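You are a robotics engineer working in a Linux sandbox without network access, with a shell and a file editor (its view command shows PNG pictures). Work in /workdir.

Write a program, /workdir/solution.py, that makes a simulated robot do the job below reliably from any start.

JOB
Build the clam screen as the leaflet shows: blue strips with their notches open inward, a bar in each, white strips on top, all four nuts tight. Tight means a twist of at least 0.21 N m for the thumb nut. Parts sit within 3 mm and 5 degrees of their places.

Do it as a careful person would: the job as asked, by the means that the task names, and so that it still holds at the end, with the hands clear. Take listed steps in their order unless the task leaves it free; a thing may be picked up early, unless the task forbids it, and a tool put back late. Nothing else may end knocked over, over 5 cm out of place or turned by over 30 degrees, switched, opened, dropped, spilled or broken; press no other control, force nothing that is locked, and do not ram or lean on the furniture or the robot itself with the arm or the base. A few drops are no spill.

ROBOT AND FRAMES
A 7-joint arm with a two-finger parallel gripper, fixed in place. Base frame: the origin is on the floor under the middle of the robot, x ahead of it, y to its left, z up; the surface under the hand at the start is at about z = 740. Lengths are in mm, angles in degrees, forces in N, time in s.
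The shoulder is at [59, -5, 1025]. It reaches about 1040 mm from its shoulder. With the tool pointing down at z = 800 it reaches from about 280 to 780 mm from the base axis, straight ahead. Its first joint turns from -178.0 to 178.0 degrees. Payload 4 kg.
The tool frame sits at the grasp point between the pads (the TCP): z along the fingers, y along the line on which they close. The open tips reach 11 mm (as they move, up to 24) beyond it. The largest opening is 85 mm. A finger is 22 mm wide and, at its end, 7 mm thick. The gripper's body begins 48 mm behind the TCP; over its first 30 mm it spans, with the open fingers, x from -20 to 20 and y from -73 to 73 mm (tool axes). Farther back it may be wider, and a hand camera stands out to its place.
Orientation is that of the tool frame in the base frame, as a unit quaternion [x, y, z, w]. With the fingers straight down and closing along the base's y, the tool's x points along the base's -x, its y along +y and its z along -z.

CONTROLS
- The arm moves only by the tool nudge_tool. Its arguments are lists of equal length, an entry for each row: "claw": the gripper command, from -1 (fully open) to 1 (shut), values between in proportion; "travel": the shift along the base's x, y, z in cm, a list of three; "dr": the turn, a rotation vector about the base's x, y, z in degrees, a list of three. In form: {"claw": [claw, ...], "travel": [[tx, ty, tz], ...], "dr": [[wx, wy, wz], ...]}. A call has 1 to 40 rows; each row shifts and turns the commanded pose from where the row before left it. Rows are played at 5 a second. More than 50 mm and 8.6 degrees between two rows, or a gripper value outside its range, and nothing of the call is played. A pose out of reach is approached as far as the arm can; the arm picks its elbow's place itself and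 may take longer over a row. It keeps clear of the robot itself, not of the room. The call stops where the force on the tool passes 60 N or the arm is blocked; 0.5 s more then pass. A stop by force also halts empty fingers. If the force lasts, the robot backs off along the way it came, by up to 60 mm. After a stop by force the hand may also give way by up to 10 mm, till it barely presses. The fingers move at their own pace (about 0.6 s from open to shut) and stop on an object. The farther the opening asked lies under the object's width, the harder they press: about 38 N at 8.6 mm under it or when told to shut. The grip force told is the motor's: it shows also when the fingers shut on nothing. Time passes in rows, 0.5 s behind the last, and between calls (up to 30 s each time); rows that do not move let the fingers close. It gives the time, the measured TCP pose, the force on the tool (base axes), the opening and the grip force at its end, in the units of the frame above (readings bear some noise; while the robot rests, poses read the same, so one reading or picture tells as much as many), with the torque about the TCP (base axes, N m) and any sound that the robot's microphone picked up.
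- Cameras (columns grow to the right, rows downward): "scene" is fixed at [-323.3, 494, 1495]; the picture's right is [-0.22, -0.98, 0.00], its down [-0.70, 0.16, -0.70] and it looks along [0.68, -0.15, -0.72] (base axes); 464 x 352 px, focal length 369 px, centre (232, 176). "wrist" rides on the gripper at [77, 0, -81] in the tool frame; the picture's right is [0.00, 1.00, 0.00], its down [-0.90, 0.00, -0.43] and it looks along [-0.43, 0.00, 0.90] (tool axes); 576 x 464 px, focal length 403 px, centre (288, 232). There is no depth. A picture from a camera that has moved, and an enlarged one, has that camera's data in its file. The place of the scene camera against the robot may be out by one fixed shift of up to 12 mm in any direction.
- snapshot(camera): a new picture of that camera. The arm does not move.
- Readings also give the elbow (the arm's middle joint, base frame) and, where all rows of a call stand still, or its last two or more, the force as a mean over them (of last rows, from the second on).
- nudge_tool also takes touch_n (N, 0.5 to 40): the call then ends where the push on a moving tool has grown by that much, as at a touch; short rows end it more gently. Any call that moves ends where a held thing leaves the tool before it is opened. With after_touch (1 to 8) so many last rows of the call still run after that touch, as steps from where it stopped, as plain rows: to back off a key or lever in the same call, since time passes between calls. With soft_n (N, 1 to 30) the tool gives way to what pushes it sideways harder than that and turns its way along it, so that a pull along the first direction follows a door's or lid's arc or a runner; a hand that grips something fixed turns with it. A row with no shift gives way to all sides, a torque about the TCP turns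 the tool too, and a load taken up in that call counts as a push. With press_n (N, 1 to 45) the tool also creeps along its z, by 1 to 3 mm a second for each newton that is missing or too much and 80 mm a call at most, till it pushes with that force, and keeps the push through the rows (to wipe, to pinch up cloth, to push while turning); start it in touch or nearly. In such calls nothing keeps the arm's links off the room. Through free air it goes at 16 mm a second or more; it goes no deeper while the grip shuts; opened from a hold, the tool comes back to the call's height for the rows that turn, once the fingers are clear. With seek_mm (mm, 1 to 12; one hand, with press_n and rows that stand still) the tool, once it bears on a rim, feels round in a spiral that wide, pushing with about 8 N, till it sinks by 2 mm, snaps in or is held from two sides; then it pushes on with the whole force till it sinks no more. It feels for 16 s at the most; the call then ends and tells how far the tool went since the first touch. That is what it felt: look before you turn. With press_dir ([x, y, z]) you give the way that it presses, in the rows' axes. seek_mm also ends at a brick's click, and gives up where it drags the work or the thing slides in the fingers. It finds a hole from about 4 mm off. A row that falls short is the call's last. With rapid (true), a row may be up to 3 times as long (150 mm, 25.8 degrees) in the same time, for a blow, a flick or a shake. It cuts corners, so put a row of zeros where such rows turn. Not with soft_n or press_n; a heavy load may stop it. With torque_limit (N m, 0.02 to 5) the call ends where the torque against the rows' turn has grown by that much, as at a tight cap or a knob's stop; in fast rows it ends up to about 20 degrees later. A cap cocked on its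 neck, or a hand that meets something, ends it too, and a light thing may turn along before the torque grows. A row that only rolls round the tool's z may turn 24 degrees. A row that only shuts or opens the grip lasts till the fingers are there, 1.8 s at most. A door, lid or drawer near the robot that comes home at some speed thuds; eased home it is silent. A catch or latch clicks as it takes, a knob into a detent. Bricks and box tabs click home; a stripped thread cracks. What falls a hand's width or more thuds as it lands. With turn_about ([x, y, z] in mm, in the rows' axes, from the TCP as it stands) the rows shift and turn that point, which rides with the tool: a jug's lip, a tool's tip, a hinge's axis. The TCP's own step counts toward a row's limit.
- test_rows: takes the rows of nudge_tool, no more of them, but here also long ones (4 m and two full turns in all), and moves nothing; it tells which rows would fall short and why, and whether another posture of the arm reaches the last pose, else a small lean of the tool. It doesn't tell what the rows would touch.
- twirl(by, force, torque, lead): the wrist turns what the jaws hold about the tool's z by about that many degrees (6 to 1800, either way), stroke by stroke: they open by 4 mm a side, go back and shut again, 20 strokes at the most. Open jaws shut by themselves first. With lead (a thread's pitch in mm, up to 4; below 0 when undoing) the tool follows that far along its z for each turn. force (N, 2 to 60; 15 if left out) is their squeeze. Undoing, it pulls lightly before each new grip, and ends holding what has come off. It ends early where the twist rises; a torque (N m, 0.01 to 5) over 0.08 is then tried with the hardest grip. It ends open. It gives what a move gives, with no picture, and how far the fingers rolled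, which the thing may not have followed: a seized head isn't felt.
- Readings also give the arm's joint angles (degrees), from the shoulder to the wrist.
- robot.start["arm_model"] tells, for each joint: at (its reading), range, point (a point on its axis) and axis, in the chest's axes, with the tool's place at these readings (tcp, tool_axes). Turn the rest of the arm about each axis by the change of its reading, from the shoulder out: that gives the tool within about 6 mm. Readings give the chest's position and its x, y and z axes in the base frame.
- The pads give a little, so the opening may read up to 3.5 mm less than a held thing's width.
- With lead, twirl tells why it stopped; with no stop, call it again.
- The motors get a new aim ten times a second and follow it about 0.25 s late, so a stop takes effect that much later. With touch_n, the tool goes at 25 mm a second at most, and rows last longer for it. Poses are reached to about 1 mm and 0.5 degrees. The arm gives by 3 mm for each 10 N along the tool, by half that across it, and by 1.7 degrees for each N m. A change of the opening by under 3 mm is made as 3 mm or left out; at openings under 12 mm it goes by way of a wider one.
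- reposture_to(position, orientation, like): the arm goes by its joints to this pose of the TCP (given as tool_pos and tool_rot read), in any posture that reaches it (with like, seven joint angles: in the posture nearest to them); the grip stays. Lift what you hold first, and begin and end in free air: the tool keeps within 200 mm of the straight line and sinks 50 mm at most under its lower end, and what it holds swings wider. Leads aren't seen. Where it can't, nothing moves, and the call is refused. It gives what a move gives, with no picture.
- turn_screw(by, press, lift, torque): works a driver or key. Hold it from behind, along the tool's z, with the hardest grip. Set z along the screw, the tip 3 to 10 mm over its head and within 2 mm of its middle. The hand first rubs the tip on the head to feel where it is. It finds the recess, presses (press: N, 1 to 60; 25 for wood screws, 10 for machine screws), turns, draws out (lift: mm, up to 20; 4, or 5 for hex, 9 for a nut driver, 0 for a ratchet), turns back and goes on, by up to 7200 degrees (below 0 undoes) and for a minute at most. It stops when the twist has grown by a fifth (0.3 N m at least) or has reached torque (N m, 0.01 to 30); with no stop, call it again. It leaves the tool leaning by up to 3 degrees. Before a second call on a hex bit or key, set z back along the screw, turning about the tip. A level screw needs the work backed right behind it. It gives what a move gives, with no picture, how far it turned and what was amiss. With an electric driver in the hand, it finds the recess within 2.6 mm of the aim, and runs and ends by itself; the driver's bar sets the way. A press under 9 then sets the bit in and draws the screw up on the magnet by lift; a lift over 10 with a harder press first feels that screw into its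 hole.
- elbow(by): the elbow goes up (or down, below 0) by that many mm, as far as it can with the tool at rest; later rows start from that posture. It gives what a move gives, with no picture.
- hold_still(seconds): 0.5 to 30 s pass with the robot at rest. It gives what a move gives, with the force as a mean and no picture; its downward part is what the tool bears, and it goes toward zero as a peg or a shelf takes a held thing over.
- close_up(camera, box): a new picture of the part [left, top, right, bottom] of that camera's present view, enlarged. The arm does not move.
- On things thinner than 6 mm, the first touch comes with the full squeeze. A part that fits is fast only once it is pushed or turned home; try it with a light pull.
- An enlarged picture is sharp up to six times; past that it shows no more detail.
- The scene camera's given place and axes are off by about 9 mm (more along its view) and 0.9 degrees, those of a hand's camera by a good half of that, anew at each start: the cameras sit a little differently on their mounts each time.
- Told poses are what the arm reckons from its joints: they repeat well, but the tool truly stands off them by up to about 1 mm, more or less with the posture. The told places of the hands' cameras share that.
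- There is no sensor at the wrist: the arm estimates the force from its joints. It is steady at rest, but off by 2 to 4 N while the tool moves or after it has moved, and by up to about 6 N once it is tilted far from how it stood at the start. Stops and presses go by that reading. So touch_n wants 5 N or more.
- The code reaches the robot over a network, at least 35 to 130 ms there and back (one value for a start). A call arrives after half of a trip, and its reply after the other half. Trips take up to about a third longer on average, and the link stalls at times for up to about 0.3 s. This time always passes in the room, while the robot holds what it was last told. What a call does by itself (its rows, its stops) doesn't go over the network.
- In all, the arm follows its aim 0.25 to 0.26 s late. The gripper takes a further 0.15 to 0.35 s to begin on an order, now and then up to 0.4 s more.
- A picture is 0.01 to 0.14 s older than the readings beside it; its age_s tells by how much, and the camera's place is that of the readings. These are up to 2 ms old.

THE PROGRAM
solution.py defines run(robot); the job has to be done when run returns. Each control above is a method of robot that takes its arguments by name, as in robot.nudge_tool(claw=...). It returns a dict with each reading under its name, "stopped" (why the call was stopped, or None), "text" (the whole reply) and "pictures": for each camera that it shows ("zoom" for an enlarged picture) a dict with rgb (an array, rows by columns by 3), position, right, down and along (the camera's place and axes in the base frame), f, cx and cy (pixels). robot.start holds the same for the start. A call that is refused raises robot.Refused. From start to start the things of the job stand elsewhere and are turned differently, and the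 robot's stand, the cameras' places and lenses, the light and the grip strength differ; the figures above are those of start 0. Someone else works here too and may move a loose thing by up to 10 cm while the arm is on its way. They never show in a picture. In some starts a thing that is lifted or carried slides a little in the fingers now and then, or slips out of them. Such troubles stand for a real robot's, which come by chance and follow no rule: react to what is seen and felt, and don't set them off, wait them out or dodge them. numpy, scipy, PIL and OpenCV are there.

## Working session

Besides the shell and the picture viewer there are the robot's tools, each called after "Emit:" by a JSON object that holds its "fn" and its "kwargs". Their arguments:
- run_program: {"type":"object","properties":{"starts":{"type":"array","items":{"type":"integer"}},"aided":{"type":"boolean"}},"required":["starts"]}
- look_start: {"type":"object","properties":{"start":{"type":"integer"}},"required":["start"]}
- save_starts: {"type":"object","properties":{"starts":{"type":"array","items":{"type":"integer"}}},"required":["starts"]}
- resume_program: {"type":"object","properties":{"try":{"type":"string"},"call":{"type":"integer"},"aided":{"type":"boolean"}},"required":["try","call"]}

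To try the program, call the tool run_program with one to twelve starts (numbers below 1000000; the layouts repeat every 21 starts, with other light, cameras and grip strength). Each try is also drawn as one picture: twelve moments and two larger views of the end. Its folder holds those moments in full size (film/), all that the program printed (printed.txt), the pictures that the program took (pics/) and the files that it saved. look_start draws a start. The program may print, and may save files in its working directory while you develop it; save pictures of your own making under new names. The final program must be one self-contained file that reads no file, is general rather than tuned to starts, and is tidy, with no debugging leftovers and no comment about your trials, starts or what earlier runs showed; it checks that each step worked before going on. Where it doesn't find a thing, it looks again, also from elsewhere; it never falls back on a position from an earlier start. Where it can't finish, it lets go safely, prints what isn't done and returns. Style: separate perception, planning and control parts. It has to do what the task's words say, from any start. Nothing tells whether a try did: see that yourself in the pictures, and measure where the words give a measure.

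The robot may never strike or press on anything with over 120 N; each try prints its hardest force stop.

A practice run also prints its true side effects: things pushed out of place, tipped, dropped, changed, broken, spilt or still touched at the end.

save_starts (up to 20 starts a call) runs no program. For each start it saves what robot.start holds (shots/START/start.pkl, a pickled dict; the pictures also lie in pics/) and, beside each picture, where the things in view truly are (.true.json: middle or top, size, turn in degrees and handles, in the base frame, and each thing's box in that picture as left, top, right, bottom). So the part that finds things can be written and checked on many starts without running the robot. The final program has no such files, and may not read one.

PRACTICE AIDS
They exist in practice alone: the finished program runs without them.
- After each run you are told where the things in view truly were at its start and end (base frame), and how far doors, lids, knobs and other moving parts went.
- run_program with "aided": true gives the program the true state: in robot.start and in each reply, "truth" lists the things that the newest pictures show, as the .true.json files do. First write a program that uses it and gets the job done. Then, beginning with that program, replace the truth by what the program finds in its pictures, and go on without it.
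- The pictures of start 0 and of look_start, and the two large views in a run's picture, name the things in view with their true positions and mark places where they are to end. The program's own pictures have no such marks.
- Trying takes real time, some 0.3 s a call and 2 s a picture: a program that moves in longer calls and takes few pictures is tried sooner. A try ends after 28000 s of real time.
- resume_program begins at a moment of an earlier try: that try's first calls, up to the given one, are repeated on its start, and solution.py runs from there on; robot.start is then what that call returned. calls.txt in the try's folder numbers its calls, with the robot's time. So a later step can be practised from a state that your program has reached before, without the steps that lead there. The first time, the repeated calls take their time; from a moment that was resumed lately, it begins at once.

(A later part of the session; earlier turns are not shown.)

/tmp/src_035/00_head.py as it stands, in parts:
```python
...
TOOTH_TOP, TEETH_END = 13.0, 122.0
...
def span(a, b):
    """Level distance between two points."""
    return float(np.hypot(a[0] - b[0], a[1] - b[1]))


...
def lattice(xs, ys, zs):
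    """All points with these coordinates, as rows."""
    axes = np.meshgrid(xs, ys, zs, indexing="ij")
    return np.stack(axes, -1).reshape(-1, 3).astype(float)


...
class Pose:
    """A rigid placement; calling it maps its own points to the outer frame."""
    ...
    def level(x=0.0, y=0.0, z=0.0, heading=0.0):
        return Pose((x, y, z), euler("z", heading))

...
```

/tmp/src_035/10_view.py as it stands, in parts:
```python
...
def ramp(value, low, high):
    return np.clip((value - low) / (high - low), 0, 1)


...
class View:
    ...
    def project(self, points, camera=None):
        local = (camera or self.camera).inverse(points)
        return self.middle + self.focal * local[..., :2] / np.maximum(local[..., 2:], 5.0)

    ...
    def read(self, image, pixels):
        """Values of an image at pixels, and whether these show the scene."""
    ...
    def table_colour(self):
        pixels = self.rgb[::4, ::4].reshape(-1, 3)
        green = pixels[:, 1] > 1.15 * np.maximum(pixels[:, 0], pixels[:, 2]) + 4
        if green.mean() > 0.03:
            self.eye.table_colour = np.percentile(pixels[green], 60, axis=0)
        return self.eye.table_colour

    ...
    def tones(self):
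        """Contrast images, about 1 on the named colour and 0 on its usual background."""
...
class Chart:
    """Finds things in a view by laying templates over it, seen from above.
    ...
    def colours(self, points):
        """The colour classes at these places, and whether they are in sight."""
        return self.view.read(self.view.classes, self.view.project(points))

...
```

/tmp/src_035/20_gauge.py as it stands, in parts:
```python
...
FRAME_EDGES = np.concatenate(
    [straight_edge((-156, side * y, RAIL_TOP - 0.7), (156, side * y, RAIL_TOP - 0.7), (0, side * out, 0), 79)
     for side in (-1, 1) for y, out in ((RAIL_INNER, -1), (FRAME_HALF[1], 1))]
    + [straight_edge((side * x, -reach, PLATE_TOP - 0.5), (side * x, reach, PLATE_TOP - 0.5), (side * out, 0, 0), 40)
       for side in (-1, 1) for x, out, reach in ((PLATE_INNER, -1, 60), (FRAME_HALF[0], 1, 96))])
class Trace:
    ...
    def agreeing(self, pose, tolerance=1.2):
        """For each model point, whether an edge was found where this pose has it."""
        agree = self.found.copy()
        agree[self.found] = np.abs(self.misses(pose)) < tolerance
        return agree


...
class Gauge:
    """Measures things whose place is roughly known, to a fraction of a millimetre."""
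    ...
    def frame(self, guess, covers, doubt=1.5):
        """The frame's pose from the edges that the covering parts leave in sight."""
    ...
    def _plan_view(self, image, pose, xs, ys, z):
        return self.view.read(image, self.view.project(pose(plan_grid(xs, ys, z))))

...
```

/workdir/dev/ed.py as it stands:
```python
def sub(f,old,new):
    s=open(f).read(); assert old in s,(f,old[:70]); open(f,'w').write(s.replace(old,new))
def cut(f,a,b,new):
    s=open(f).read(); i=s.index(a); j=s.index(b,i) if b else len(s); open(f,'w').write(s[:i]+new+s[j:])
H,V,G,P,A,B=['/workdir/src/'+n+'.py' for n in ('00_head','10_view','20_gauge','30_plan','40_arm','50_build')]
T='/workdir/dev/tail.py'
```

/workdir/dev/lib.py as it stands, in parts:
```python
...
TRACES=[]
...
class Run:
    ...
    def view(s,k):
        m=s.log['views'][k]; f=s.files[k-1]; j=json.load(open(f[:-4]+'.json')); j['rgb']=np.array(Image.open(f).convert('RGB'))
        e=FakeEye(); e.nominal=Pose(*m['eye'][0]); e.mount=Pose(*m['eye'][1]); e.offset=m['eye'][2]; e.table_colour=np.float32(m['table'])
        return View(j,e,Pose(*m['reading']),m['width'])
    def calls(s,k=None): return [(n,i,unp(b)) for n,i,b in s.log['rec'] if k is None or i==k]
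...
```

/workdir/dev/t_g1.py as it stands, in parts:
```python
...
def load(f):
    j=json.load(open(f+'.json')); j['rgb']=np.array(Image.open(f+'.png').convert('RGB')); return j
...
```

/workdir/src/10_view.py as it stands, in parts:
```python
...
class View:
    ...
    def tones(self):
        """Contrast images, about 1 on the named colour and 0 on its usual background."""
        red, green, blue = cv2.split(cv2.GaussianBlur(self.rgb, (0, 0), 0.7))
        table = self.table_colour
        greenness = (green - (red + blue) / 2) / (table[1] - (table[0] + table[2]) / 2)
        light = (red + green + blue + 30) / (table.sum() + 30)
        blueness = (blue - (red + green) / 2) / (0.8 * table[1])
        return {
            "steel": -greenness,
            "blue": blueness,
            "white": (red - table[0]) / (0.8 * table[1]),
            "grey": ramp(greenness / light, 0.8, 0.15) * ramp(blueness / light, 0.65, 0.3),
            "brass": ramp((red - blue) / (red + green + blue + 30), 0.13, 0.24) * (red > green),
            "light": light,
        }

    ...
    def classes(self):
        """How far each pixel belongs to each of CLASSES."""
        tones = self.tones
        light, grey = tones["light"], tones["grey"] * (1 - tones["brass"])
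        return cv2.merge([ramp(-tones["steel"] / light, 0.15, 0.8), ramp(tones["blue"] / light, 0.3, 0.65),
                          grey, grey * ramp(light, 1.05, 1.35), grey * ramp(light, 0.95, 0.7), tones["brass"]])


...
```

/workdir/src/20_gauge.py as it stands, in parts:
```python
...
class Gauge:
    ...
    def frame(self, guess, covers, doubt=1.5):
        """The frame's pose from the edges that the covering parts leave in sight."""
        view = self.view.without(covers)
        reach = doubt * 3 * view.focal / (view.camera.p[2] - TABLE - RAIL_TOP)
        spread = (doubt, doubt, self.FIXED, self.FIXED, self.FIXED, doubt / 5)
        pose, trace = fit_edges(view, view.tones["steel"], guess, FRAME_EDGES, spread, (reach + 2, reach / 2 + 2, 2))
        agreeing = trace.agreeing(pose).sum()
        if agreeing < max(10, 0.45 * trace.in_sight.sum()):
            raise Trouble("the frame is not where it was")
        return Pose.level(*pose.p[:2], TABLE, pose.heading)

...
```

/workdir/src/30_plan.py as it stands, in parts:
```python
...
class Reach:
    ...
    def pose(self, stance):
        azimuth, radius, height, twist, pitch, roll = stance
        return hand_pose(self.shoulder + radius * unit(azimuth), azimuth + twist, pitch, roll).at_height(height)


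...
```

View /tmp/a.png

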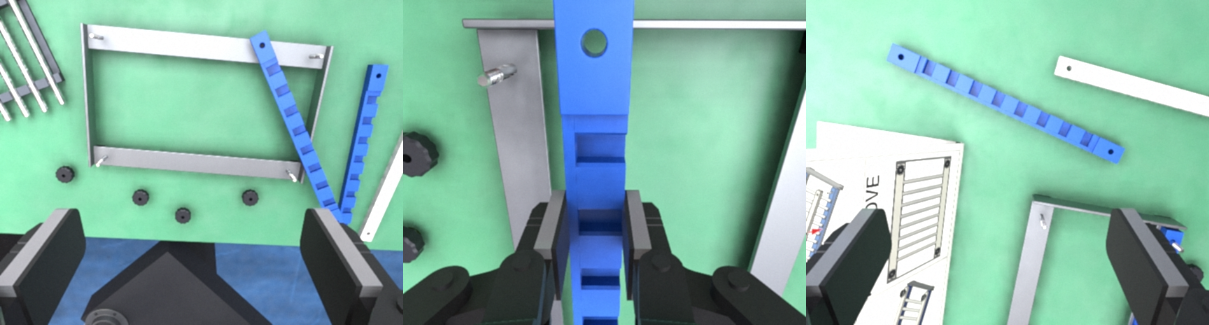

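```bash
cd /workdir && cat > /tmp/t.py <<'EOF'
exec(open('dev/lib.py').read())
import re,os
from multiprocessing import Pool
def one(d):
    out=[]
    try: r=Run(d)
    except Exception as e: return d,[],[]
    blue=[]
    for n,i,(a,k) in r.calls():
        if n=='wall_side':
            v=r.view(i); pose=a[0]
            pts=pose(lattice(np.arange(-150,150,2.),(-7,0,7),13)); c,seen=Chart(v).colours(pts)
            rgb=v.read(v.rgb,v.project(pts))[0]; t=v.tones; ratio=v.read(t['blue']/t['light'],v.project(pts))[0]
            blue.append((i,round(float(c[seen,1].mean()),2),np.median(rgb[seen],0).round().tolist(),v.table_colour.round().tolist(),np.percentile(ratio[seen],[10,50]).round(2).tolist()))
        if n=='frame':
            v=r.view(i); TRACES.clear()
            try: pose=Gauge(v).frame(*a,**k)
            except Trouble: continue
            tr=TRACES[0]; ag=tr.agreeing(pose); plate=np.abs(FRAME_EDGES[:,1,0])>0.5
            out.append((i,int((tr.in_sight&plate).sum()),int((ag&plate).sum())))
    return d,out,blue
ds=[os.path.basename(d) for d in sorted(glob.glob('runs/029*')+glob.glob('runs/030*')+glob.glob('runs/036*')+glob.glob('runs/032*'))]
with Pool(4) as p:
    for d,out,blue in p.map(one,ds):
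        low=sorted(out,key=lambda o:(o[2]+.01)/(o[1]+.01))[:3]
        print(d,len(out),low,'minseen',min([o[1] for o in out],default=0),'|',min(blue,key=lambda b:b[1],default=None))
r=Run('036_start136'); v=r.view(48); pose=Pose.level(689,276,740,30)
pts=pose(lattice(np.arange(-150,150,2.),(-7,0,7),13)); t=v.tones
print(np.median(v.read(v.rgb,v.project(pts))[0],0),v.table_colour,np.percentile(v.read(t['blue']/t['light'],v.project(pts))[0],[10,50,90]))
EOF
nproc; time python3 /tmp/t.py
```

```text
2
029_start210 29 [(87, 32, 27), (76, 36, 33), (95, 27, 26)] minseen 0 | (18, 1.0, [60.0, 105.0, 205.0], [92.0, 156.0, 117.0], [0.73, 0.89])
029_start234 28 [(75, 85, 71), (30, 87, 76), (23, 91, 83)] minseen 0 | (18, 1.0, [40.0, 83.0, 168.0], [76.0, 127.0, 91.0], [0.96, 1.05])
029_start257 37 [(93, 151, 112), (23, 160, 139), (77, 20, 19)] minseen 0 | (18, 1.0, [46.0, 87.0, 188.0], [80.0, 133.0, 107.0], [0.95, 1.08])
029_start282 28 [(76, 82, 71), (24, 87, 77), (20, 49, 47)] minseen 0 | (18, 1.0, [73.0, 118.0, 228.0], [112.0, 173.0, 141.0], [0.75, 0.92])
029_start304 0 [] minseen 0 | None
029_start326 28 [(23, 87, 72), (78, 84, 70), (89, 12, 10)] minseen 0 | (18, 1.0, [54.0, 90.0, 177.0], [87.0, 134.0, 100.0], [0.75, 0.91])
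030_start325 28 [(44, 8, 4), (23, 88, 56), (29, 83, 68)] minseen 0 | (18, 1.0, [41.0, 82.0, 167.0], [78.0, 128.0, 95.0], [0.91, 1.05])
030_start348 29 [(94, 29, 26), (61, 42, 40), (23, 49, 47)] minseen 0 | (18, 1.0, [33.0, 77.0, 170.0], [64.0, 117.0, 92.0], [1.13, 1.2])
030_start371 28 [(53, 40, 33), (23, 87, 72), (68, 85, 74)] minseen 0 | (18, 1.0, [57.0, 99.0, 210.0], [93.0, 151.0, 123.0], [0.87, 1.03])
030_start393 30 [(76, 83, 69), (94, 34, 30), (83, 27, 25)] minseen 0 | (18, 1.0, [53.0, 91.0, 182.0], [85.0, 135.0, 102.0], [0.79, 0.94])
030_start415 29 [(23, 88, 54), (77, 85, 72), (71, 83, 72)] minseen 0 | (18, 1.0, [47.0, 89.0, 178.0], [82.0, 137.0, 99.0], [0.88, 0.98])
030_start437 30 [(74, 54, 51), (25, 160, 152), (55, 40, 38)] minseen 0 | (20, 1.0, [54.0, 102.0, 198.0], [93.0, 150.0, 110.0], [0.89, 0.99])
030_start459 29 [(86, 17, 15), (80, 43, 39), (77, 84, 77)] minseen 0 | (18, 1.0, [75.0, 120.0, 230.0], [114.0, 172.0, 135.0], [0.74, 0.91])
030_start481 31 [(31, 160, 125), (25, 85, 70), (69, 83, 76)] minseen 0 | (20, 1.0, [57.0, 90.0, 179.0], [92.0, 139.0, 106.0], [0.77, 0.91])
032_start130 44 [(107, 154, 136), (80, 45, 40), (31, 88, 80)] minseen 0 | (18, 1.0, [44.0, 76.0, 155.0], [73.0, 116.0, 87.0], [0.81, 0.95])
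032_start131 51 [(41, 88, 73), (150, 23, 21), (118, 150, 138)] minseen 0 | (18, 1.0, [34.0, 72.0, 158.0], [69.0, 114.0, 88.0], [1.09, 1.17])
032_start134 0 [] minseen 0 | None
032_start135 41 [(56, 10, 6), (95, 83, 70), (60, 21, 19)] minseen 2 | (18, 1.0, [40.0, 82.0, 175.0], [74.0, 126.0, 98.0], [1.05, 1.14])
036_start134 16 [(34, 74, 60), (31, 49, 47), (52, 160, 157)] minseen 49 | (20, 1.0, [59.0, 106.0, 203.0], [101.0, 159.0, 114.0], [0.79, 0.94])
036_start136 23 [(29, 48, 0), (20, 160, 7), (47, 82, 60)] minseen 27 | (82, 0.8, [113.0, 169.0, 254.0], [155.0, 240.0, 196.0], [0.43, 0.63])
036_start137 20 [(64, 160, 125), (60, 160, 126), (20, 160, 127)] minseen 33 | (18, 1.0, [57.0, 95.0, 185.0], [90.0, 137.0, 99.0], [0.77, 0.9])
036_start138 14 [(31, 101, 84), (26, 49, 47), (41, 160, 156)] minseen 49 | (38, 0.61, [86.0, 129.0, 178.0], [118.0, 180.0, 141.0], [0.13, 0.64])
[110.28 161.74 254.09] [147. 226. 185.] [0.41 0.66 0.88]
real	0m8.472s
user	0m15.487s
sys	0m0.529s
```

```bash
cd /workdir && cat > /tmp/e.py <<'EOF'
exec(open('dev/ed.py').read())
sub(V,'''        blueness = (blue - (red + green) / 2) / (0.8 * table[1])
''','''        blueness = (blue - (red + green) / 2) / (0.8 * table[1])
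        blue_hue = np.maximum(blueness / light, (blue - red) / 180)  # the latter holds where the blue channel is full
''')
sub(V,'''            "blue": blueness,
''','''            "blue": blueness,
            "blue hue": blue_hue,
''')
sub(V,'ramp(blueness / light, 0.65, 0.3)','ramp(blue_hue, 0.65, 0.3)')
sub(V,'ramp(tones["blue"] / light, 0.3, 0.65)','ramp(tones["blue hue"], 0.3, 0.65)')
sub(G,'''        agreeing = trace.agreeing(pose).sum()
        if agreeing < max(10, 0.45 * trace.in_sight.sum()):
''','''        agreeing, ends = trace.agreeing(pose), trace.in_sight & (FRAME_EDGES[:, 1, 0] != 0)
        if agreeing.sum() < max(10, 0.45 * trace.in_sight.sum()) or agreeing[ends].sum() < 0.4 * ends.sum() - 5:
''')
EOF
python3 /tmp/e.py; cat > dev/light.py <<'EOF'
import pickle,glob,numpy as np,cv2
rows=[]
for f in glob.glob('/workdir/shots/*/start.pkl'):
    n=int(f.split('/')[3]); s=pickle.load(open(f,'rb')); im=s['pictures']['wrist']['rgb'].astype(np.float32); p=im.reshape(-1,3)
    g=p[:,1]>1.15*np.maximum(p[:,0],p[:,2])+4
    if g.mean()<.03: print('no green',n,g.mean()); continue
    t=np.percentile(p[g],60,axis=0); gr=im[...,1]; m=cv2.erode(g.reshape(im.shape[:2]).astype(np.uint8),np.ones((9,9)))>0
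    noise=(gr-cv2.GaussianBlur(gr,(0,0),1.5))[m].std()
    e=lambda s:np.percentile(np.abs(cv2.Sobel(cv2.GaussianBlur(gr,(0,0),s) if s else gr,-1,1,0)),99.7)
    rows.append((n,n%21,*t,t[0]/t[1],t[2]/t[1],noise/t[1]*100,e(0)/e(2),s['pictures']['wrist']['f']))
R=np.array(rows); np.set_printoptions(suppress=True,linewidth=200,precision=2); print(len(R))
for k,name in ((3,'G'),(5,'R/G'),(6,'B/G'),(7,'noise'),(8,'sharp'),(9,'f')):
    o=R[R[:,k].argsort()]; print(name,'low',[(int(r[0]),round(float(r[k]),2)) for r in o[:4]],'median',round(np.median(R[:,k]),2),'high',[(int(r[0]),round(float(r[k]),2)) for r in o[-4:]])
EOF
```

```text
(no output)
```

Emit:
{"fn": "save_starts", "kwargs": {"starts": [136,4200,4201,4202,4203,4204,4205,4206,4207,4208,4209,4210,4211,4212,4213,4214,4215,4216,4217,4218]}}

```text
shots/136: start.pkl, pics/000_scene.true.json, pics/000_wrist.true.json
shots/4200: start.pkl, pics/000_scene.true.json, pics/000_wrist.true.json
shots/4201: start.pkl, pics/000_scene.true.json, pics/000_wrist.true.json
shots/4202: start.pkl, pics/000_scene.true.json, pics/000_wrist.true.json
shots/4203: start.pkl, pics/000_scene.true.json, pics/000_wrist.true.json
shots/4204: start.pkl, pics/000_scene.true.json, pics/000_wrist.true.json
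shots/4205: start.pkl, pics/000_scene.true.json, pics/000_wrist.true.json
shots/4206: start.pkl, pics/000_scene.true.json, pics/000_wrist.true.json
shots/4207: start.pkl, pics/000_scene.true.json, pics/000_wrist.true.json
shots/4208: start.pkl, pics/000_scene.true.json, pics/000_wrist.true.json
shots/4209: start.pkl, pics/000_scene.true.json, pics/000_wrist.true.json
shots/4210: start.pkl, pics/000_scene.true.json, pics/000_wrist.true.json
shots/4211: start.pkl, pics/000_scene.true.json, pics/000_wrist.true.json
shots/4212: start.pkl, pics/000_scene.true.json, pics/000_wrist.true.json
shots/4213: start.pkl, pics/000_scene.true.json, pics/000_wrist.true.json
shots/4214: start.pkl, pics/000_scene.true.json, pics/000_wrist.true.json
shots/4215: start.pkl, pics/000_scene.true.json, pics/000_wrist.true.json
shots/4216: start.pkl, pics/000_scene.true.json, pics/000_wrist.true.json
shots/4217: start.pkl, pics/000_scene.true.json, pics/000_wrist.true.json
shots/4218: start.pkl, pics/000_scene.true.json, pics/000_wrist.true.json
```

Emit:
{"fn": "save_starts", "kwargs": {"starts": [4221,4222,4223,4224,4225,4226,4227,4228,4229,4230,4231,4232,4233,4234,4235,4236,4237,4238,4239,4240]}}

```text
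shots/4221: start.pkl, pics/000_scene.true.json, pics/000_wrist.true.json
shots/4222: start.pkl, pics/000_scene.true.json, pics/000_wrist.true.json
shots/4223: start.pkl, pics/000_scene.true.json, pics/000_wrist.true.json
shots/4224: start.pkl, pics/000_scene.true.json, pics/000_wrist.true.json
shots/4225: start.pkl, pics/000_scene.true.json, pics/000_wrist.true.json
shots/4226: start.pkl, pics/000_scene.true.json, pics/000_wrist.true.json
shots/4227: start.pkl, pics/000_scene.true.json, pics/000_wrist.true.json
shots/4228: start.pkl, pics/000_scene.true.json, pics/000_wrist.true.json
shots/4229: start.pkl, pics/000_scene.true.json, pics/000_wrist.true.json
shots/4230: start.pkl, pics/000_scene.true.json, pics/000_wrist.true.json
shots/4231: start.pkl, pics/000_scene.true.json, pics/000_wrist.true.json
shots/4232: start.pkl, pics/000_scene.true.json, pics/000_wrist.true.json
shots/4233: start.pkl, pics/000_scene.true.json, pics/000_wrist.true.json
shots/4234: start.pkl, pics/000_scene.true.json, pics/000_wrist.true.json
shots/4235: start.pkl, pics/000_scene.true.json, pics/000_wrist.true.json
shots/4236: start.pkl, pics/000_scene.true.json, pics/000_wrist.true.json
shots/4237: start.pkl, pics/000_scene.true.json, pics/000_wrist.true.json
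shots/4238: start.pkl, pics/000_scene.true.json, pics/000_wrist.true.json
shots/4239: start.pkl, pics/000_scene.true.json, pics/000_wrist.true.json
shots/4240: start.pkl, pics/000_scene.true.json, pics/000_wrist.true.json
```

```bash
cd /workdir && python3 dev/light.py
```

```text
87
G low [(4226, 121.0), (6, 122.0), (22, 123.0), (4231, 127.0)] median 164.0 high [(3035, 219.0), (136, 223.0), (11, 226.0), (4211, 230.0)]
R/G low [(4217, 0.58), (4212, 0.59), (4210, 0.59), (22, 0.6)] median 0.66 high [(4225, 0.71), (4227, 0.71), (4213, 0.72), (4209, 0.72)]
B/G low [(4229, 0.7), (4231, 0.7), (3005, 0.71), (3050, 0.71)] median 0.77 high [(4212, 0.83), (4, 0.83), (3001, 0.83), (11, 0.84)]
noise low [(11, 0.32), (8, 0.47), (4228, 0.5), (4235, 0.51)] median 0.81 high [(10, 1.54), (22, 1.56), (4233, 1.67), (4226, 1.7)]
sharp low [(4206, 1.61), (2027, 1.69), (3008, 1.71), (3, 1.76)] median 2.38 high [(1, 3.07), (4226, 3.1), (4229, 3.13), (4222, 3.24)]
f low [(3, 402.7), (3019, 402.7), (4224, 402.7), (3001, 402.7)] median 402.7 high [(4214, 402.7), (3050, 402.7), (1, 402.7), (4225, 402.7)]
```

```bash
cd /workdir && cat > /tmp/t.py <<'EOF'
exec(open('dev/lib.py').read())
import os
def rough(v,pose,ys):
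    xs=np.arange(-TEETH_END+4,TEETH_END-4,1.0); out=[]
    for side in (-1,1):
        light,seen=Gauge(v)._plan_view(v.tones["light"],pose,xs,side*np.array(ys),TOOTH_TOP)
        waves=[np.exp(2j*np.pi*k*xs/31) for k in (1,2,3)]; w=seen.all(1); sw=(light.mean(1)-light[w].mean())*w
        out.append(np.linalg.norm([sw@x for x in waves])/w.sum()/light[w].mean())
    return out
R=[]
for d in sorted(glob.glob('runs/02[6-9]*')+glob.glob('runs/03*')):
    d=os.path.basename(d)
    try: r=Run(d)
    except Exception: continue
    for n,i,(a,k) in r.calls():
        if n=='wall_side':
            v=r.view(i); s=rough(v,a[0],[8,8.5,9]); c=rough(v,a[0],[0,1,2]); bad=(d,i>=35)==('036_start134',True) or (d=='036_start138' and i>24 and span(a[0].p,(778,-79))>30)
            R.append((bad,d,i,round(max(s),3),round(min(s),3),round(min(c),3)))
G=[r for r in R if not r[0]]; print(len(G))
print(sorted(G,key=lambda r:r[3])[:5]); print(sorted(G,key=lambda r:r[3]/r[4])[:5]); print(sorted(G,key=lambda r:r[5])[:5])
print([r[1][-3:]+str(r[2:]) for r in R if r[0]])
EOF
python3 /tmp/t.py
```

```text
73
[(False, '036_start136', 82, np.float64(0.043), np.float64(0.009), np.float64(0.054)), (False, '036_start136', 76, np.float64(0.05), np.float64(0.006), np.float64(0.063)), (False, '036_start136', 27, np.float64(0.058), np.float64(0.003), np.float64(0.079)), (False, '036_start136', 18, np.float64(0.059), np.float64(0.003), np.float64(0.078)), (False, '036_start136', 42, np.float64(0.061), np.float64(0.003), np.float64(0.082))]
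[(False, '031_start133', 26, np.float64(0.094), np.float64(0.022), np.float64(0.13)), (False, '036_start136', 82, np.float64(0.043), np.float64(0.009), np.float64(0.054)), (False, '029_start257', 24, np.float64(0.084), np.float64(0.016), np.float64(0.111)), (False, '032_start131', 36, np.float64(0.095), np.float64(0.018), np.float64(0.119)), (False, '036_start137', 39, np.float64(0.087), np.float64(0.013), np.float64(0.11))]
[(False, '036_start136', 82, np.float64(0.043), np.float64(0.009), np.float64(0.054)), (False, '036_start136', 76, np.float64(0.05), np.float64(0.006), np.float64(0.063)), (False, '036_start136', 18, np.float64(0.059), np.float64(0.003), np.float64(0.078)), (False, '036_start136', 27, np.float64(0.058), np.float64(0.003), np.float64(0.079)), (False, '036_start136', 42, np.float64(0.061), np.float64(0.003), np.float64(0.082))]
['134(35, np.float64(0.002), np.float64(0.002), np.float64(0.002))', '134(37, np.float64(0.002), np.float64(0.002), np.float64(0.002))', '134(39, np.float64(0.003), np.float64(0.002), np.float64(0.002))', '134(41, np.float64(0.002), np.float64(0.002), np.float64(0.002))', '134(43, np.float64(0.002), np.float64(0.002), np.float64(0.002))', '134(45, np.float64(0.003), np.float64(0.003), np.float64(0.001))', '134(47, np.float64(0.002), np.float64(0.002), np.float64(0.002))', '134(49, np.float64(0.002), np.float64(0.002), np.float64(0.002))', '134(51, np.float64(0.002), np.float64(0.002), np.float64(0.002))', '134(53, np.float64(0.002), np.float64(0.002), np.float64(0.002))', '134(55, np.float64(0.002), np.float64(0.002), np.float64(0.001))', '134(57, np.float64(0.002), np.float64(0.002), np.float64(0.002))', '138(32, np.float64(0.012), np.float64(0.004), np.float64(0.003))', '138(35, np.float64(0.006), np.float64(0.004), np.float64(0.003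))', '138(38, np.float64(0.006), np.float64(0.005), np.float64(0.002))', '138(40, np.float64(0.004), np.float64(0.003), np.float64(0.003))', '138(42, np.float64(0.008), np.float64(0.005), np.float64(0.003))', '138(44, np.float64(0.005), np.float64(0.005), np.float64(0.002))', '138(46, np.float64(0.004), np.float64(0.003), np.float64(0.002))', '138(48, np.float64(0.005), np.float64(0.004), np.float64(0.003))', '138(50, np.float64(0.004), np.float64(0.002), np.float64(0.002))', '138(62, np.float64(0.003), np.float64(0.002), np.float64(0.002))', '138(65, np.float64(0.004), np.float64(0.003), np.float64(0.003))']
```

```bash
cd /workdir && cat mk.sh && wc -l src/*.py && cat src/00_head.py src/10_view.py
```

```text
#!/bin/bash
# mk.sh [final | extra files...]
cd /workdir
if [ "$1" = final ]; then cat src/*.py > solution.py; else cat src/*.py dev/tail.py "$@" > solution.py; fi
python3 -m py_compile solution.py && wc -l solution.py
   233 src/00_head.py
   294 src/10_view.py
   439 src/20_gauge.py
   469 src/30_plan.py
   125 src/40_arm.py
   544 src/50_build.py
  2104 total
"""Builds the clam screen: blue strips, eight bars, white strips, four thumb nuts.

The parts are dimensions, geometry, perception (Chart, Gauge, Eye), planning
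(Planner), control (Arm) and the job itself (Builder). Lengths are in mm and
angles in degrees. A part's own x runs along it, its z points up, and its
origin is the middle of its underside.
"""
import contextlib
import copy
import itertools
from dataclasses import dataclass
from functools import cached_property

import cv2
import numpy as np
from scipy.optimize import minimize
from scipy.spatial import ConvexHull
from scipy.spatial.transform import Rotation

# ---------------------------------------------------------------- dimensions

TABLE = 740.0

FRAME_HALF = (166.0, 100.0)
RAIL_INNER, RAIL_TOP = 70.0, 20.0
PLATE_INNER, PLATE_TOP = 162.0, 34.0
STUD_X, STUD_Y = 143.0, 85.0
STUD_SHOULDER, STUD_TOP = 41.0, 57.5

SIZE = {
    "blue": (316.0, 22.0, 15.2),
    "white": (316.0, 22.0, 10.0),
    "bar": (183.0, 10.0, 10.0),
    "nut": (28.0, 28.0, 17.0),
}
COUNT = {"blue": 2, "bar": 8, "white": 2, "nut": 4}
SEAT = {"blue": 20.0, "bar": 25.0, "white": 35.2, "nut": 45.2}
STRIP_HOLE, NUT_HOLE = 3.65, 3.2
TOOTH_TOP, TEETH_END = 13.0, 122.0
NOTCHES = (np.arange(8) - 3.5) * 31.0
RACK_LIFT, RACK_RAIL = 5.0, 56.0
NUT_ENTRY, THREAD = 6.0, 1.0
HUB, WHEEL = (8.3, 0.0, 5.0), (12.8, 5.0, 16.5)  # the nut's two discs: radius, underside, top
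LEAFLET_HALF, LEAFLET_DEPTH, LEAFLET_TOP = 215.0, 157.0, 267.0

FULL_OPENING = 85.0
UP = np.array([0.0, 0.0, 1.0])


class Trouble(Exception):
    """A step did not work out; looking again and retrying may mend it."""


class Slip(Trouble):
    """The held part has left the fingers."""


class Shortfall(Trouble):
    """The arm didn't get to the pose that it was sent to."""


class DeadEnd(Exception):
    """There is no point in trying again."""


# ------------------------------------------------------------------ geometry

def wrap(angle, period=360.0):
    return (angle + period / 2) % period - period / 2


def unit(heading):
    a = np.radians(heading)
    return np.stack([np.cos(a), np.sin(a), np.zeros_like(a)], -1)


def bearing(vector):
    return float(np.degrees(np.arctan2(vector[1], vector[0])))


def span(a, b):
    """Level distance between two points."""
    return float(np.hypot(a[0] - b[0], a[1] - b[1]))


def euler(axes, *angles):
    return Rotation.from_euler(axes, angles if len(angles) > 1 else angles[0],
                               degrees=True).as_matrix()


def lattice(xs, ys, zs):
    """All points with these coordinates, as rows."""
    axes = np.meshgrid(xs, ys, zs, indexing="ij")
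    return np.stack(axes, -1).reshape(-1, 3).astype(float)


def plan_grid(xs, ys, z):
    """Points on a level, as an array of one row for each x."""
    return lattice(xs, ys, z).reshape(len(xs), len(ys), 3)


def nut_outline():
    """Points on the edges of the nut's hub and wheel."""
    spokes = unit(np.arange(0.0, 360.0, 15.0))
    return np.vstack([radius * spokes + z * UP for radius, *heights in (HUB, WHEEL) for z in heights])


class Pose:
    """A rigid placement; calling it maps its own points to the outer frame."""

    def __init__(self, p=(0, 0, 0), R=np.eye(3)):
        self.p = np.array(p, float)
        self.R = np.array(R, float)

    @staticmethod
    def level(x=0.0, y=0.0, z=0.0, heading=0.0):
        return Pose((x, y, z), euler("z", heading))

    @staticmethod
    def step(six):
        """From a shift and a rotation vector."""
        return Pose(six[:3], Rotation.from_rotvec(six[3:], degrees=True).as_matrix())

    def __call__(self, points):
        return np.asarray(points, float) @ self.R.T + self.p

    def __matmul__(self, other):
        return Pose(self(other.p), self.R @ other.R)

    @property
    def inverse(self):
        return Pose(-self.p @ self.R, self.R.T)

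    @property
    def heading(self):
        return bearing(self.R[:, 0])

    @property
    def tilt(self):
        return float(np.degrees(np.arccos(np.clip(self.R[2, 2], -1, 1))))

    def moved(self, shift):
        return Pose(self.p + shift, self.R)

    def at_height(self, z):
        return Pose((self.p[0], self.p[1], z), self.R)

    def turn_to(self, other):
        return Rotation.from_matrix(other.R @ self.R.T).as_rotvec(degrees=True)

    def toward(self, other, share):
        turn = Rotation.from_rotvec(share * self.turn_to(other), degrees=True)
        return Pose(self.p + share * (other.p - self.p), turn.as_matrix() @ self.R)


@dataclass
class Box:
    pose: Pose
    low: tuple
    high: tuple

    def distances(self, points):
        """How far each point lies outside it; negative within."""
        local = self.pose.inverse(points)
        gap = np.maximum(self.low - local, local - self.high)
        return np.linalg.norm(np.maximum(gap, 0), axis=-1) + np.minimum(gap.max(-1), 0)

    def distance(self, points):
        return float(self.distances(points).min())

    def outline(self, margin=0.0, count=9):
        """Points along its four edges in x, with a margin on all sides but the lower."""
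        (x0, y0, z0), (x1, y1, z1) = np.subtract(self.low, (margin, margin, 0)), np.add(self.high, margin)
        return self.pose(lattice(np.linspace(x0, x1, count), (y0, y1), (z0, z1)))


def frame_area(frame, margin=0.0):
    x, y = np.add(FRAME_HALF, margin)
    return Box(frame, (-x, -y, -50), (x, y, 50))


def end_plates(frame):
    return [Box(frame @ Pose.level(heading=heading), (PLATE_INNER, -FRAME_HALF[1], 0), (*FRAME_HALF, PLATE_TOP))
            for heading in (0, 180)]


@dataclass(eq=False)
class Part:
    """A loose, held or fitted part; wall is the closed side of a blue strip in its own y."""
    kind: str
    pose: Pose
    wall: int = 0
    score: float = 1.0

    def at(self, pose):
        return Part(self.kind, pose, self.wall, self.score)

    def within(self, outer):
        return self.at(outer @ self.pose)

    def turned(self, angle):
        """The same part, described with its x pointing another way."""
        wall = self.wall if angle == 0 else -self.wall
        return Part(self.kind, self.pose @ Pose.level(heading=angle), wall, self.score)

    @property
    def box(self):
        length, width, height = SIZE[self.kind]
        return Box(self.pose, (-length / 2, -width / 2, 0), (length / 2, width / 2, height))

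    @property
    def axis(self):
        """The two ends of the line through its middle."""
        length, _, height = SIZE[self.kind]
        return self.pose(lattice((-length / 2, length / 2), 0, height / 2))

    def outline(self, margin=0.0, count=9):
        return self.box.outline(margin, count)


FINGERS_DOWN = np.diag([1.0, -1.0, -1.0])


def hand_pose(p, heading, pitch=0.0, roll=0.0):
    """The tool pointing down, camera toward heading; pitch swings the fingers that way."""
    return Pose(p, euler("ZXY", heading, roll, -pitch) @ FINGERS_DOWN)


def hand_angles(pose):
    heading, roll, pitch = Rotation.from_matrix(pose.R @ FINGERS_DOWN).as_euler("ZXY", degrees=True)
    return heading, -pitch, roll


# ---------------------------------------------------------------- perception

def fingertip(opening):
    """How far the fingers reach beyond the TCP."""
    return float(np.interp(opening, (0, 30, 55, FULL_OPENING), (23, 22, 18, 10)))


def ramp(value, low, high):
    return np.clip((value - low) / (high - low), 0, 1)


def told_pose(picture):
    axes = np.c_[picture["right"], picture["down"], picture["along"]]
    return Pose(picture["position"], Rotation.from_matrix(axes).as_matrix())


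class View:
    """A wrist picture, the hand's pose when it was taken, and what hides the table in it."""

    def __init__(self, picture, eye, reading, opening):
        self.rgb = picture["rgb"].astype(np.float32)
        self.focal = picture["f"]
        self.middle = np.array([picture["cx"], picture["cy"]]) - 0.5
        self.eye, self.told, self.reading = eye, told_pose(picture), reading
        self.clear = np.zeros(self.rgb.shape[:2], np.uint8)
        self.clear[3:-3, 3:-3] = 1
        self._hide_fingers(opening)

    @property
    def tool(self):
        return self.told.moved(-self.eye.offset) @ self.eye.nominal.inverse

    @property
    def camera(self):
        return self.tool @ self.eye.mount

    def project(self, points, camera=None):
        local = (camera or self.camera).inverse(points)
        return self.middle + self.focal * local[..., :2] / np.maximum(local[..., 2:], 5.0)

    def cast(self, pixels, z):
        """Where the rays of these pixels meet the level z, at most 1.2 m from the camera."""
        flat = (np.asarray(pixels, float) - self.middle) / self.focal
        camera = self.camera
        rays = np.concatenate([flat, np.ones_like(flat[..., :1])], -1) @ camera.R.T
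        return camera.p + rays * np.minimum((camera.p[2] - z) / np.maximum(-rays[..., 2:], 1e-3), 1200)

    def without(self, things):
        """The same view with these parts or boxes blanked out."""
        view = copy.copy(self)
        view.clear = self.clear.copy()
        for thing in things:
            outline = thing.outline(1.0)
            for k in range(0, len(outline) - 4, 4):
                view._hide(outline[k:k + 8])
        return view

    def shows(self, points):
        return bool(self.read(self.clear, self.project(points))[1].all())

    def _hide(self, points):
        if self.camera.inverse(points)[:, 2].min() > 10:
            hull = cv2.convexHull(self.project(points).round().astype(np.int32))
            cv2.fillConvexPoly(self.clear, hull, 0)

    def _hide_fingers(self, opening):
        slack, tip, inner = 2.0, fingertip(opening), opening / 2
        for side in (-1, 1):
            joints = ((11, inner + 8, tip), (11, inner + 22, tip - 22), (20, inner + 45, tip - 62))
            self._hide(self.tool(np.vstack([
                lattice((-x - slack, x + slack), (side * (inner - slack), side * (y + slack)), z + slack)
                for x, y, z in joints])))

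    def read(self, image, pixels):
        """Values of an image at pixels, and whether these show the scene."""
        pixels = np.asarray(pixels, np.float32)
        grid = pixels if pixels.ndim == 3 else pixels.reshape(1, -1, 2)
        values = cv2.remap(image, grid, None, cv2.INTER_LINEAR, borderMode=cv2.BORDER_REPLICATE)
        seen = cv2.remap(self.clear, grid, None, cv2.INTER_NEAREST) > 0
        shape = pixels.shape[:-1]
        return values.reshape(shape + image.shape[2:]), seen.reshape(shape)

    @cached_property
    def table_colour(self):
        pixels = self.rgb[::4, ::4].reshape(-1, 3)
        green = pixels[:, 1] > 1.15 * np.maximum(pixels[:, 0], pixels[:, 2]) + 4
        if green.mean() > 0.03:
            self.eye.table_colour = np.percentile(pixels[green], 60, axis=0)
        return self.eye.table_colour

    @cached_property
    def tones(self):
        """Contrast images, about 1 on the named colour and 0 on its usual background."""
        red, green, blue = cv2.split(cv2.GaussianBlur(self.rgb, (0, 0), 0.7))
        table = self.table_colour
        greenness = (green - (red + blue) / 2) / (table[1] - (table[0] + table[2]) / 2)
        light = (red + green + blue + 30) / (table.sum() + 30)
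        blueness = (blue - (red + green) / 2) / (0.8 * table[1])
        blue_hue = np.maximum(blueness / light, (blue - red) / 180)  # the latter holds where the blue channel is full
        return {
            "steel": -greenness,
            "blue": blueness,
            "blue hue": blue_hue,
            "white": (red - table[0]) / (0.8 * table[1]),
            "grey": ramp(greenness / light, 0.8, 0.15) * ramp(blue_hue, 0.65, 0.3),
            "brass": ramp((red - blue) / (red + green + blue + 30), 0.13, 0.24) * (red > green),
            "light": light,
        }

    @cached_property
    def classes(self):
        """How far each pixel belongs to each of CLASSES."""
        tones = self.tones
        light, grey = tones["light"], tones["grey"] * (1 - tones["brass"])
        return cv2.merge([ramp(-tones["steel"] / light, 0.15, 0.8), ramp(tones["blue hue"], 0.3, 0.65),
                          grey, grey * ramp(light, 1.05, 1.35), grey * ramp(light, 0.95, 0.7), tones["brass"]])


CLASSES = ("green", "blue", "grey", "white", "dark", "brass")
LAYERS = CLASSES + ("off table",)


@dataclass
class Template:
    """How a thing looks from above: patches (colour mix, x0, x1, y0, y1) on a level."""
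    level: float
    period: float
    cell: float
    patches: list
    enough: float = 0.7  # the least score that counts
    inset: float = 0.0   # how far inside the table's edge its middle has to be


def mirrored(mix, *boxes):
    """Patches and their mirror images in both axes."""
    images = {(*sorted((sx * x0, sx * x1)), *sorted((sy * y0, sy * y1)))
              for x0, x1, y0, y1 in boxes for sx in (-1, 1) for sy in (-1, 1)}
    return [(mix, *box) for box in sorted(images)]


def ground(*others):
    """The table, what lies beyond its edge, or less surely these other colours."""
    return {"green": 1.0, "off table": 0.85, **dict.fromkeys(others, 0.6)}


def strip_template(kind, level, *others):
    return Template(level, 180, 3, mirrored({kind: 1.0}, (0, 135, -9, 9), (135, 156, -9, 9))
                    + mirrored(ground(*others), (0, 150, 14, 21), (161, 171, -9, 9)))


GREY, SOLID, DARK = {"grey": 1.0}, {"grey": 1.0, "blue": 1.0}, {"dark": 1.0}
TEMPLATES = {
    "blue": strip_template("blue", 10, "grey"),
    "white": strip_template("white", 8, "blue", "dark"),
    "bar": Template(12, 180, 2, mirrored(GREY, (0, 45, -3, 3), (72, 90, -3, 3))
                    + mirrored(ground("blue"), (70, 92, 5, 13), (93, 103, -4, 4))),
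    "nut": Template(12, 0, 2, mirrored(DARK, (0, 10, 0, 10))
                    + mirrored(ground("blue", "white"), (16, 23, -6, 6), (-6, 6, 16, 23), (11, 18, 11, 18))),
    "frame": Template(20, 180, 4, mirrored(SOLID, (0, 120, 73, 97), (120, 140, 73, 97), (140, 160, 73, 97))
                      + mirrored(ground(), (0, 144, 48, 64), (120, 144, -48, 48))
                      + mirrored(ground("white"), (0, 150, 104, 116))
                      + mirrored(ground("white", "blue"), (172, 184, -96, 96)), inset=75),
    "leaflet": Template(0, 360, 6, [({"white": 1.0}, 2, 14, y, y + 105) for y in range(-210, 210, 105)]
                        + [(GREY, 14, 80, -200, 200), (ground("dark"), -12, -2, -200, 200),
                           (ground(), -6, 8, 220, 240), (ground(), -6, 8, -240, -220)]),
}


def fallen_template(kind, mix, others, half_width, slack):
    """A part that may lie on anything, and at any height: its colour, with others all round."""
    length, _, height = SIZE[kind]
    end = length / 2
    return Template(height / 2, 180, 2, mirrored(mix, (0, end / 2, -half_width, half_width),
                                                 (end / 2, end - slack, -half_width, half_width))
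                    + mirrored(others, (0, end - slack, half_width, half_width + 6),
                               (end + slack, end + slack + 10, -half_width, half_width)), 0.56)


ANYTHING = dict.fromkeys(("green", "blue", "grey", "off table"), 1.0)
FALLEN = {
    "blue": fallen_template("blue", {"blue": 1.0}, {**ANYTHING, "blue": 0.0}, 12, 7),
    "white": fallen_template("white", {"white": 1.0}, {**ANYTHING, "white": -1.0}, 11.5, 7),
    "bar": fallen_template("bar", GREY, {**ANYTHING, "grey": 0.0}, 4.2, 4),
    "nut": Template(8.5, 0, 2, mirrored({**DARK, "brass": 1.0}, (0, 10, 0, 10))
                    + mirrored({**ANYTHING, "dark": -1.0}, (15, 21, -6, 6), (-6, 6, 15, 21), (11, 17, 11, 17)), 0.6),
}


def likeness(fits):
    """One score from the fits of all patches; the worst of them counts extra."""
    return 0.6 * np.mean(fits, 0) + 0.4 * np.min(fits, 0)


def same_place(kind, a, b):
    x, y, _ = np.abs(b.inverse(a.p))
    return (x < SIZE[kind][0] / 2 + 8 and y < SIZE[kind][1] / 2 + 10) if kind in SIZE else x + y < 200


class Chart:
    """Finds things in a view by laying templates over it, seen from above.

    Given inset (how far inside the table's edge places lie), it looks for things on the table only, and
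    what lies beyond the edge counts as background whatever its colour.
    """

    UNSEEN = 0.45

    def __init__(self, view, inset=None, templates=TEMPLATES):
        self.view, self.inset, self.templates = view, inset, templates

    def colours(self, points):
        """The colour classes at these places, and whether they are in sight."""
        return self.view.read(self.view.classes, self.view.project(points))

    def _fits(self, points, mixes):
        classes, seen = self.colours(points)
        weights = np.array([[mix.get(name, 0.0) for name in LAYERS] for mix in mixes], np.float32)
        fits = classes @ weights[:, :-1].T
        if self.inset and weights[:, -1].any():
            fits = np.maximum(fits, (self.inset(points) < 0)[..., None] * weights[:, -1])
        return np.where(seen[..., None], np.clip(fits, 0, 1), np.float32(self.UNSEEN))

    def find(self, kind, near=None, within=150.0, lift=0.0):
        """(score, pose) of each thing of this kind, best first; lift is its height off the table."""
        template = self.templates[kind]
        z = TABLE + template.level + lift
        if near is None:
            rows, columns = self.view.clear.shape
            outline = self.view.cast(lattice((0, columns), (0, rows), 0)[:, :2], z)
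            near = outline.mean(0)
            within = min(600.0, max(span(corner, near) for corner in outline) * 0.8)
        found = []
        for pose in self._peaks(template, near, within, z):
            if all(not same_place(kind, pose, other) for _, other in found):
                score, pose = self.polish(kind, pose.at_height(TABLE + lift))
                if score > template.enough and all(not same_place(kind, pose, other) for _, other in found):
                    found.append((score, pose))
        return sorted(found, key=lambda item: -item[0])

    def share(self, name, points):
        """How much of these places has the named colour."""
        classes, seen = self.colours(points)
        return float(classes[seen, CLASSES.index(name)].mean()) if seen.any() else 0.0

    def _peaks(self, template, middle, within, z):
        mixes = [patch[0] for patch in template.patches]
        distinct = [mix for k, mix in enumerate(mixes) if mix not in mixes[:k]]
        boxes = np.rint(np.array([patch[1:] for patch in template.patches]) / template.cell).astype(int)
        rim, half = np.abs(boxes).max() + 1, int(within / template.cell)
        steps = np.arange(-half - rim, half + rim + 1) * template.cell
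        size, count = len(steps), 2 * half + 1
        chart = self._fits(plan_grid(middle[0] + steps, middle[1] + steps, z), distinct)
        layers = [np.ascontiguousarray(chart[..., k]) for k in range(len(distinct))]
        peaks = []
        for heading in np.arange(0, max(template.period, 1), 3.0):
            turn = cv2.getRotationMatrix2D(((size - 1) / 2,) * 2, -heading, 1.0)
            sums = [cv2.integral(cv2.warpAffine(layer, turn, (size, size)), sdepth=cv2.CV_32F) for layer in layers]
            fits = []
            for mix, (x0, x1, y0, y1) in zip(mixes, boxes + rim):
                s = sums[distinct.index(mix)]
                strips = s[x1:x1 + count] - s[x0:x0 + count]
                fits.append((strips[:, y1:y1 + count] - strips[:, y0:y0 + count]) / np.float32((x1 - x0) * (y1 - y0)))
            score = likeness(fits)
            best = (score > template.enough - 0.08) & (score >= cv2.dilate(score, np.ones((9, 9), np.uint8)))
            axes = Pose.level(middle[0], middle[1], z, heading)
            places = axes((np.argwhere(best) - half - 0.5) * template.cell @ np.eye(2, 3))
            keep = self.inset(places) > template.inset if self.inset else slice(None)
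            peaks += [(value, Pose(place, axes.R)) for value, place in zip(score[best][keep], places[keep])]
        return [pose for _, pose in sorted(peaks, key=lambda peak: -peak[0])[:80]]

    def polish(self, kind, pose):
        """The best fit of the template close to this pose, and its score."""
        template = self.templates[kind]
        samples = [lattice(np.linspace(x0, x1, int(min((x1 - x0) / 1.5, 16)) + 2),
                           np.linspace(y0, y1, int(min((y1 - y0) / 1.5, 16)) + 2), template.level)
                   for _, x0, x1, y0, y1 in template.patches]
        owner = np.repeat(np.arange(len(samples)), [len(s) for s in samples])
        points, mixes = np.vstack(samples), [patch[0] for patch in template.patches]

        def fits(at):
            values = self._fits(at(points), mixes)[np.arange(len(owner)), owner]
            return np.bincount(owner, values) / np.bincount(owner)

        moves = [(1, 0, 0), (0, 1, 0), (0, 0, 0.5)][:3 if template.period else 2]
        best = fits(pose).mean()
        for scale in (2.0, 2.0, 1.0, 1.0, 0.5, 0.25):
            for (x, y, turn), way in itertools.product(moves, (scale, -scale)):
                trial = pose @ Pose.level(x * way, y * way, 0, turn * way)
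                value = fits(trial).mean()
                if value > best:
                    best, pose = value, trial
        return float(likeness(fits(pose))), pose
```

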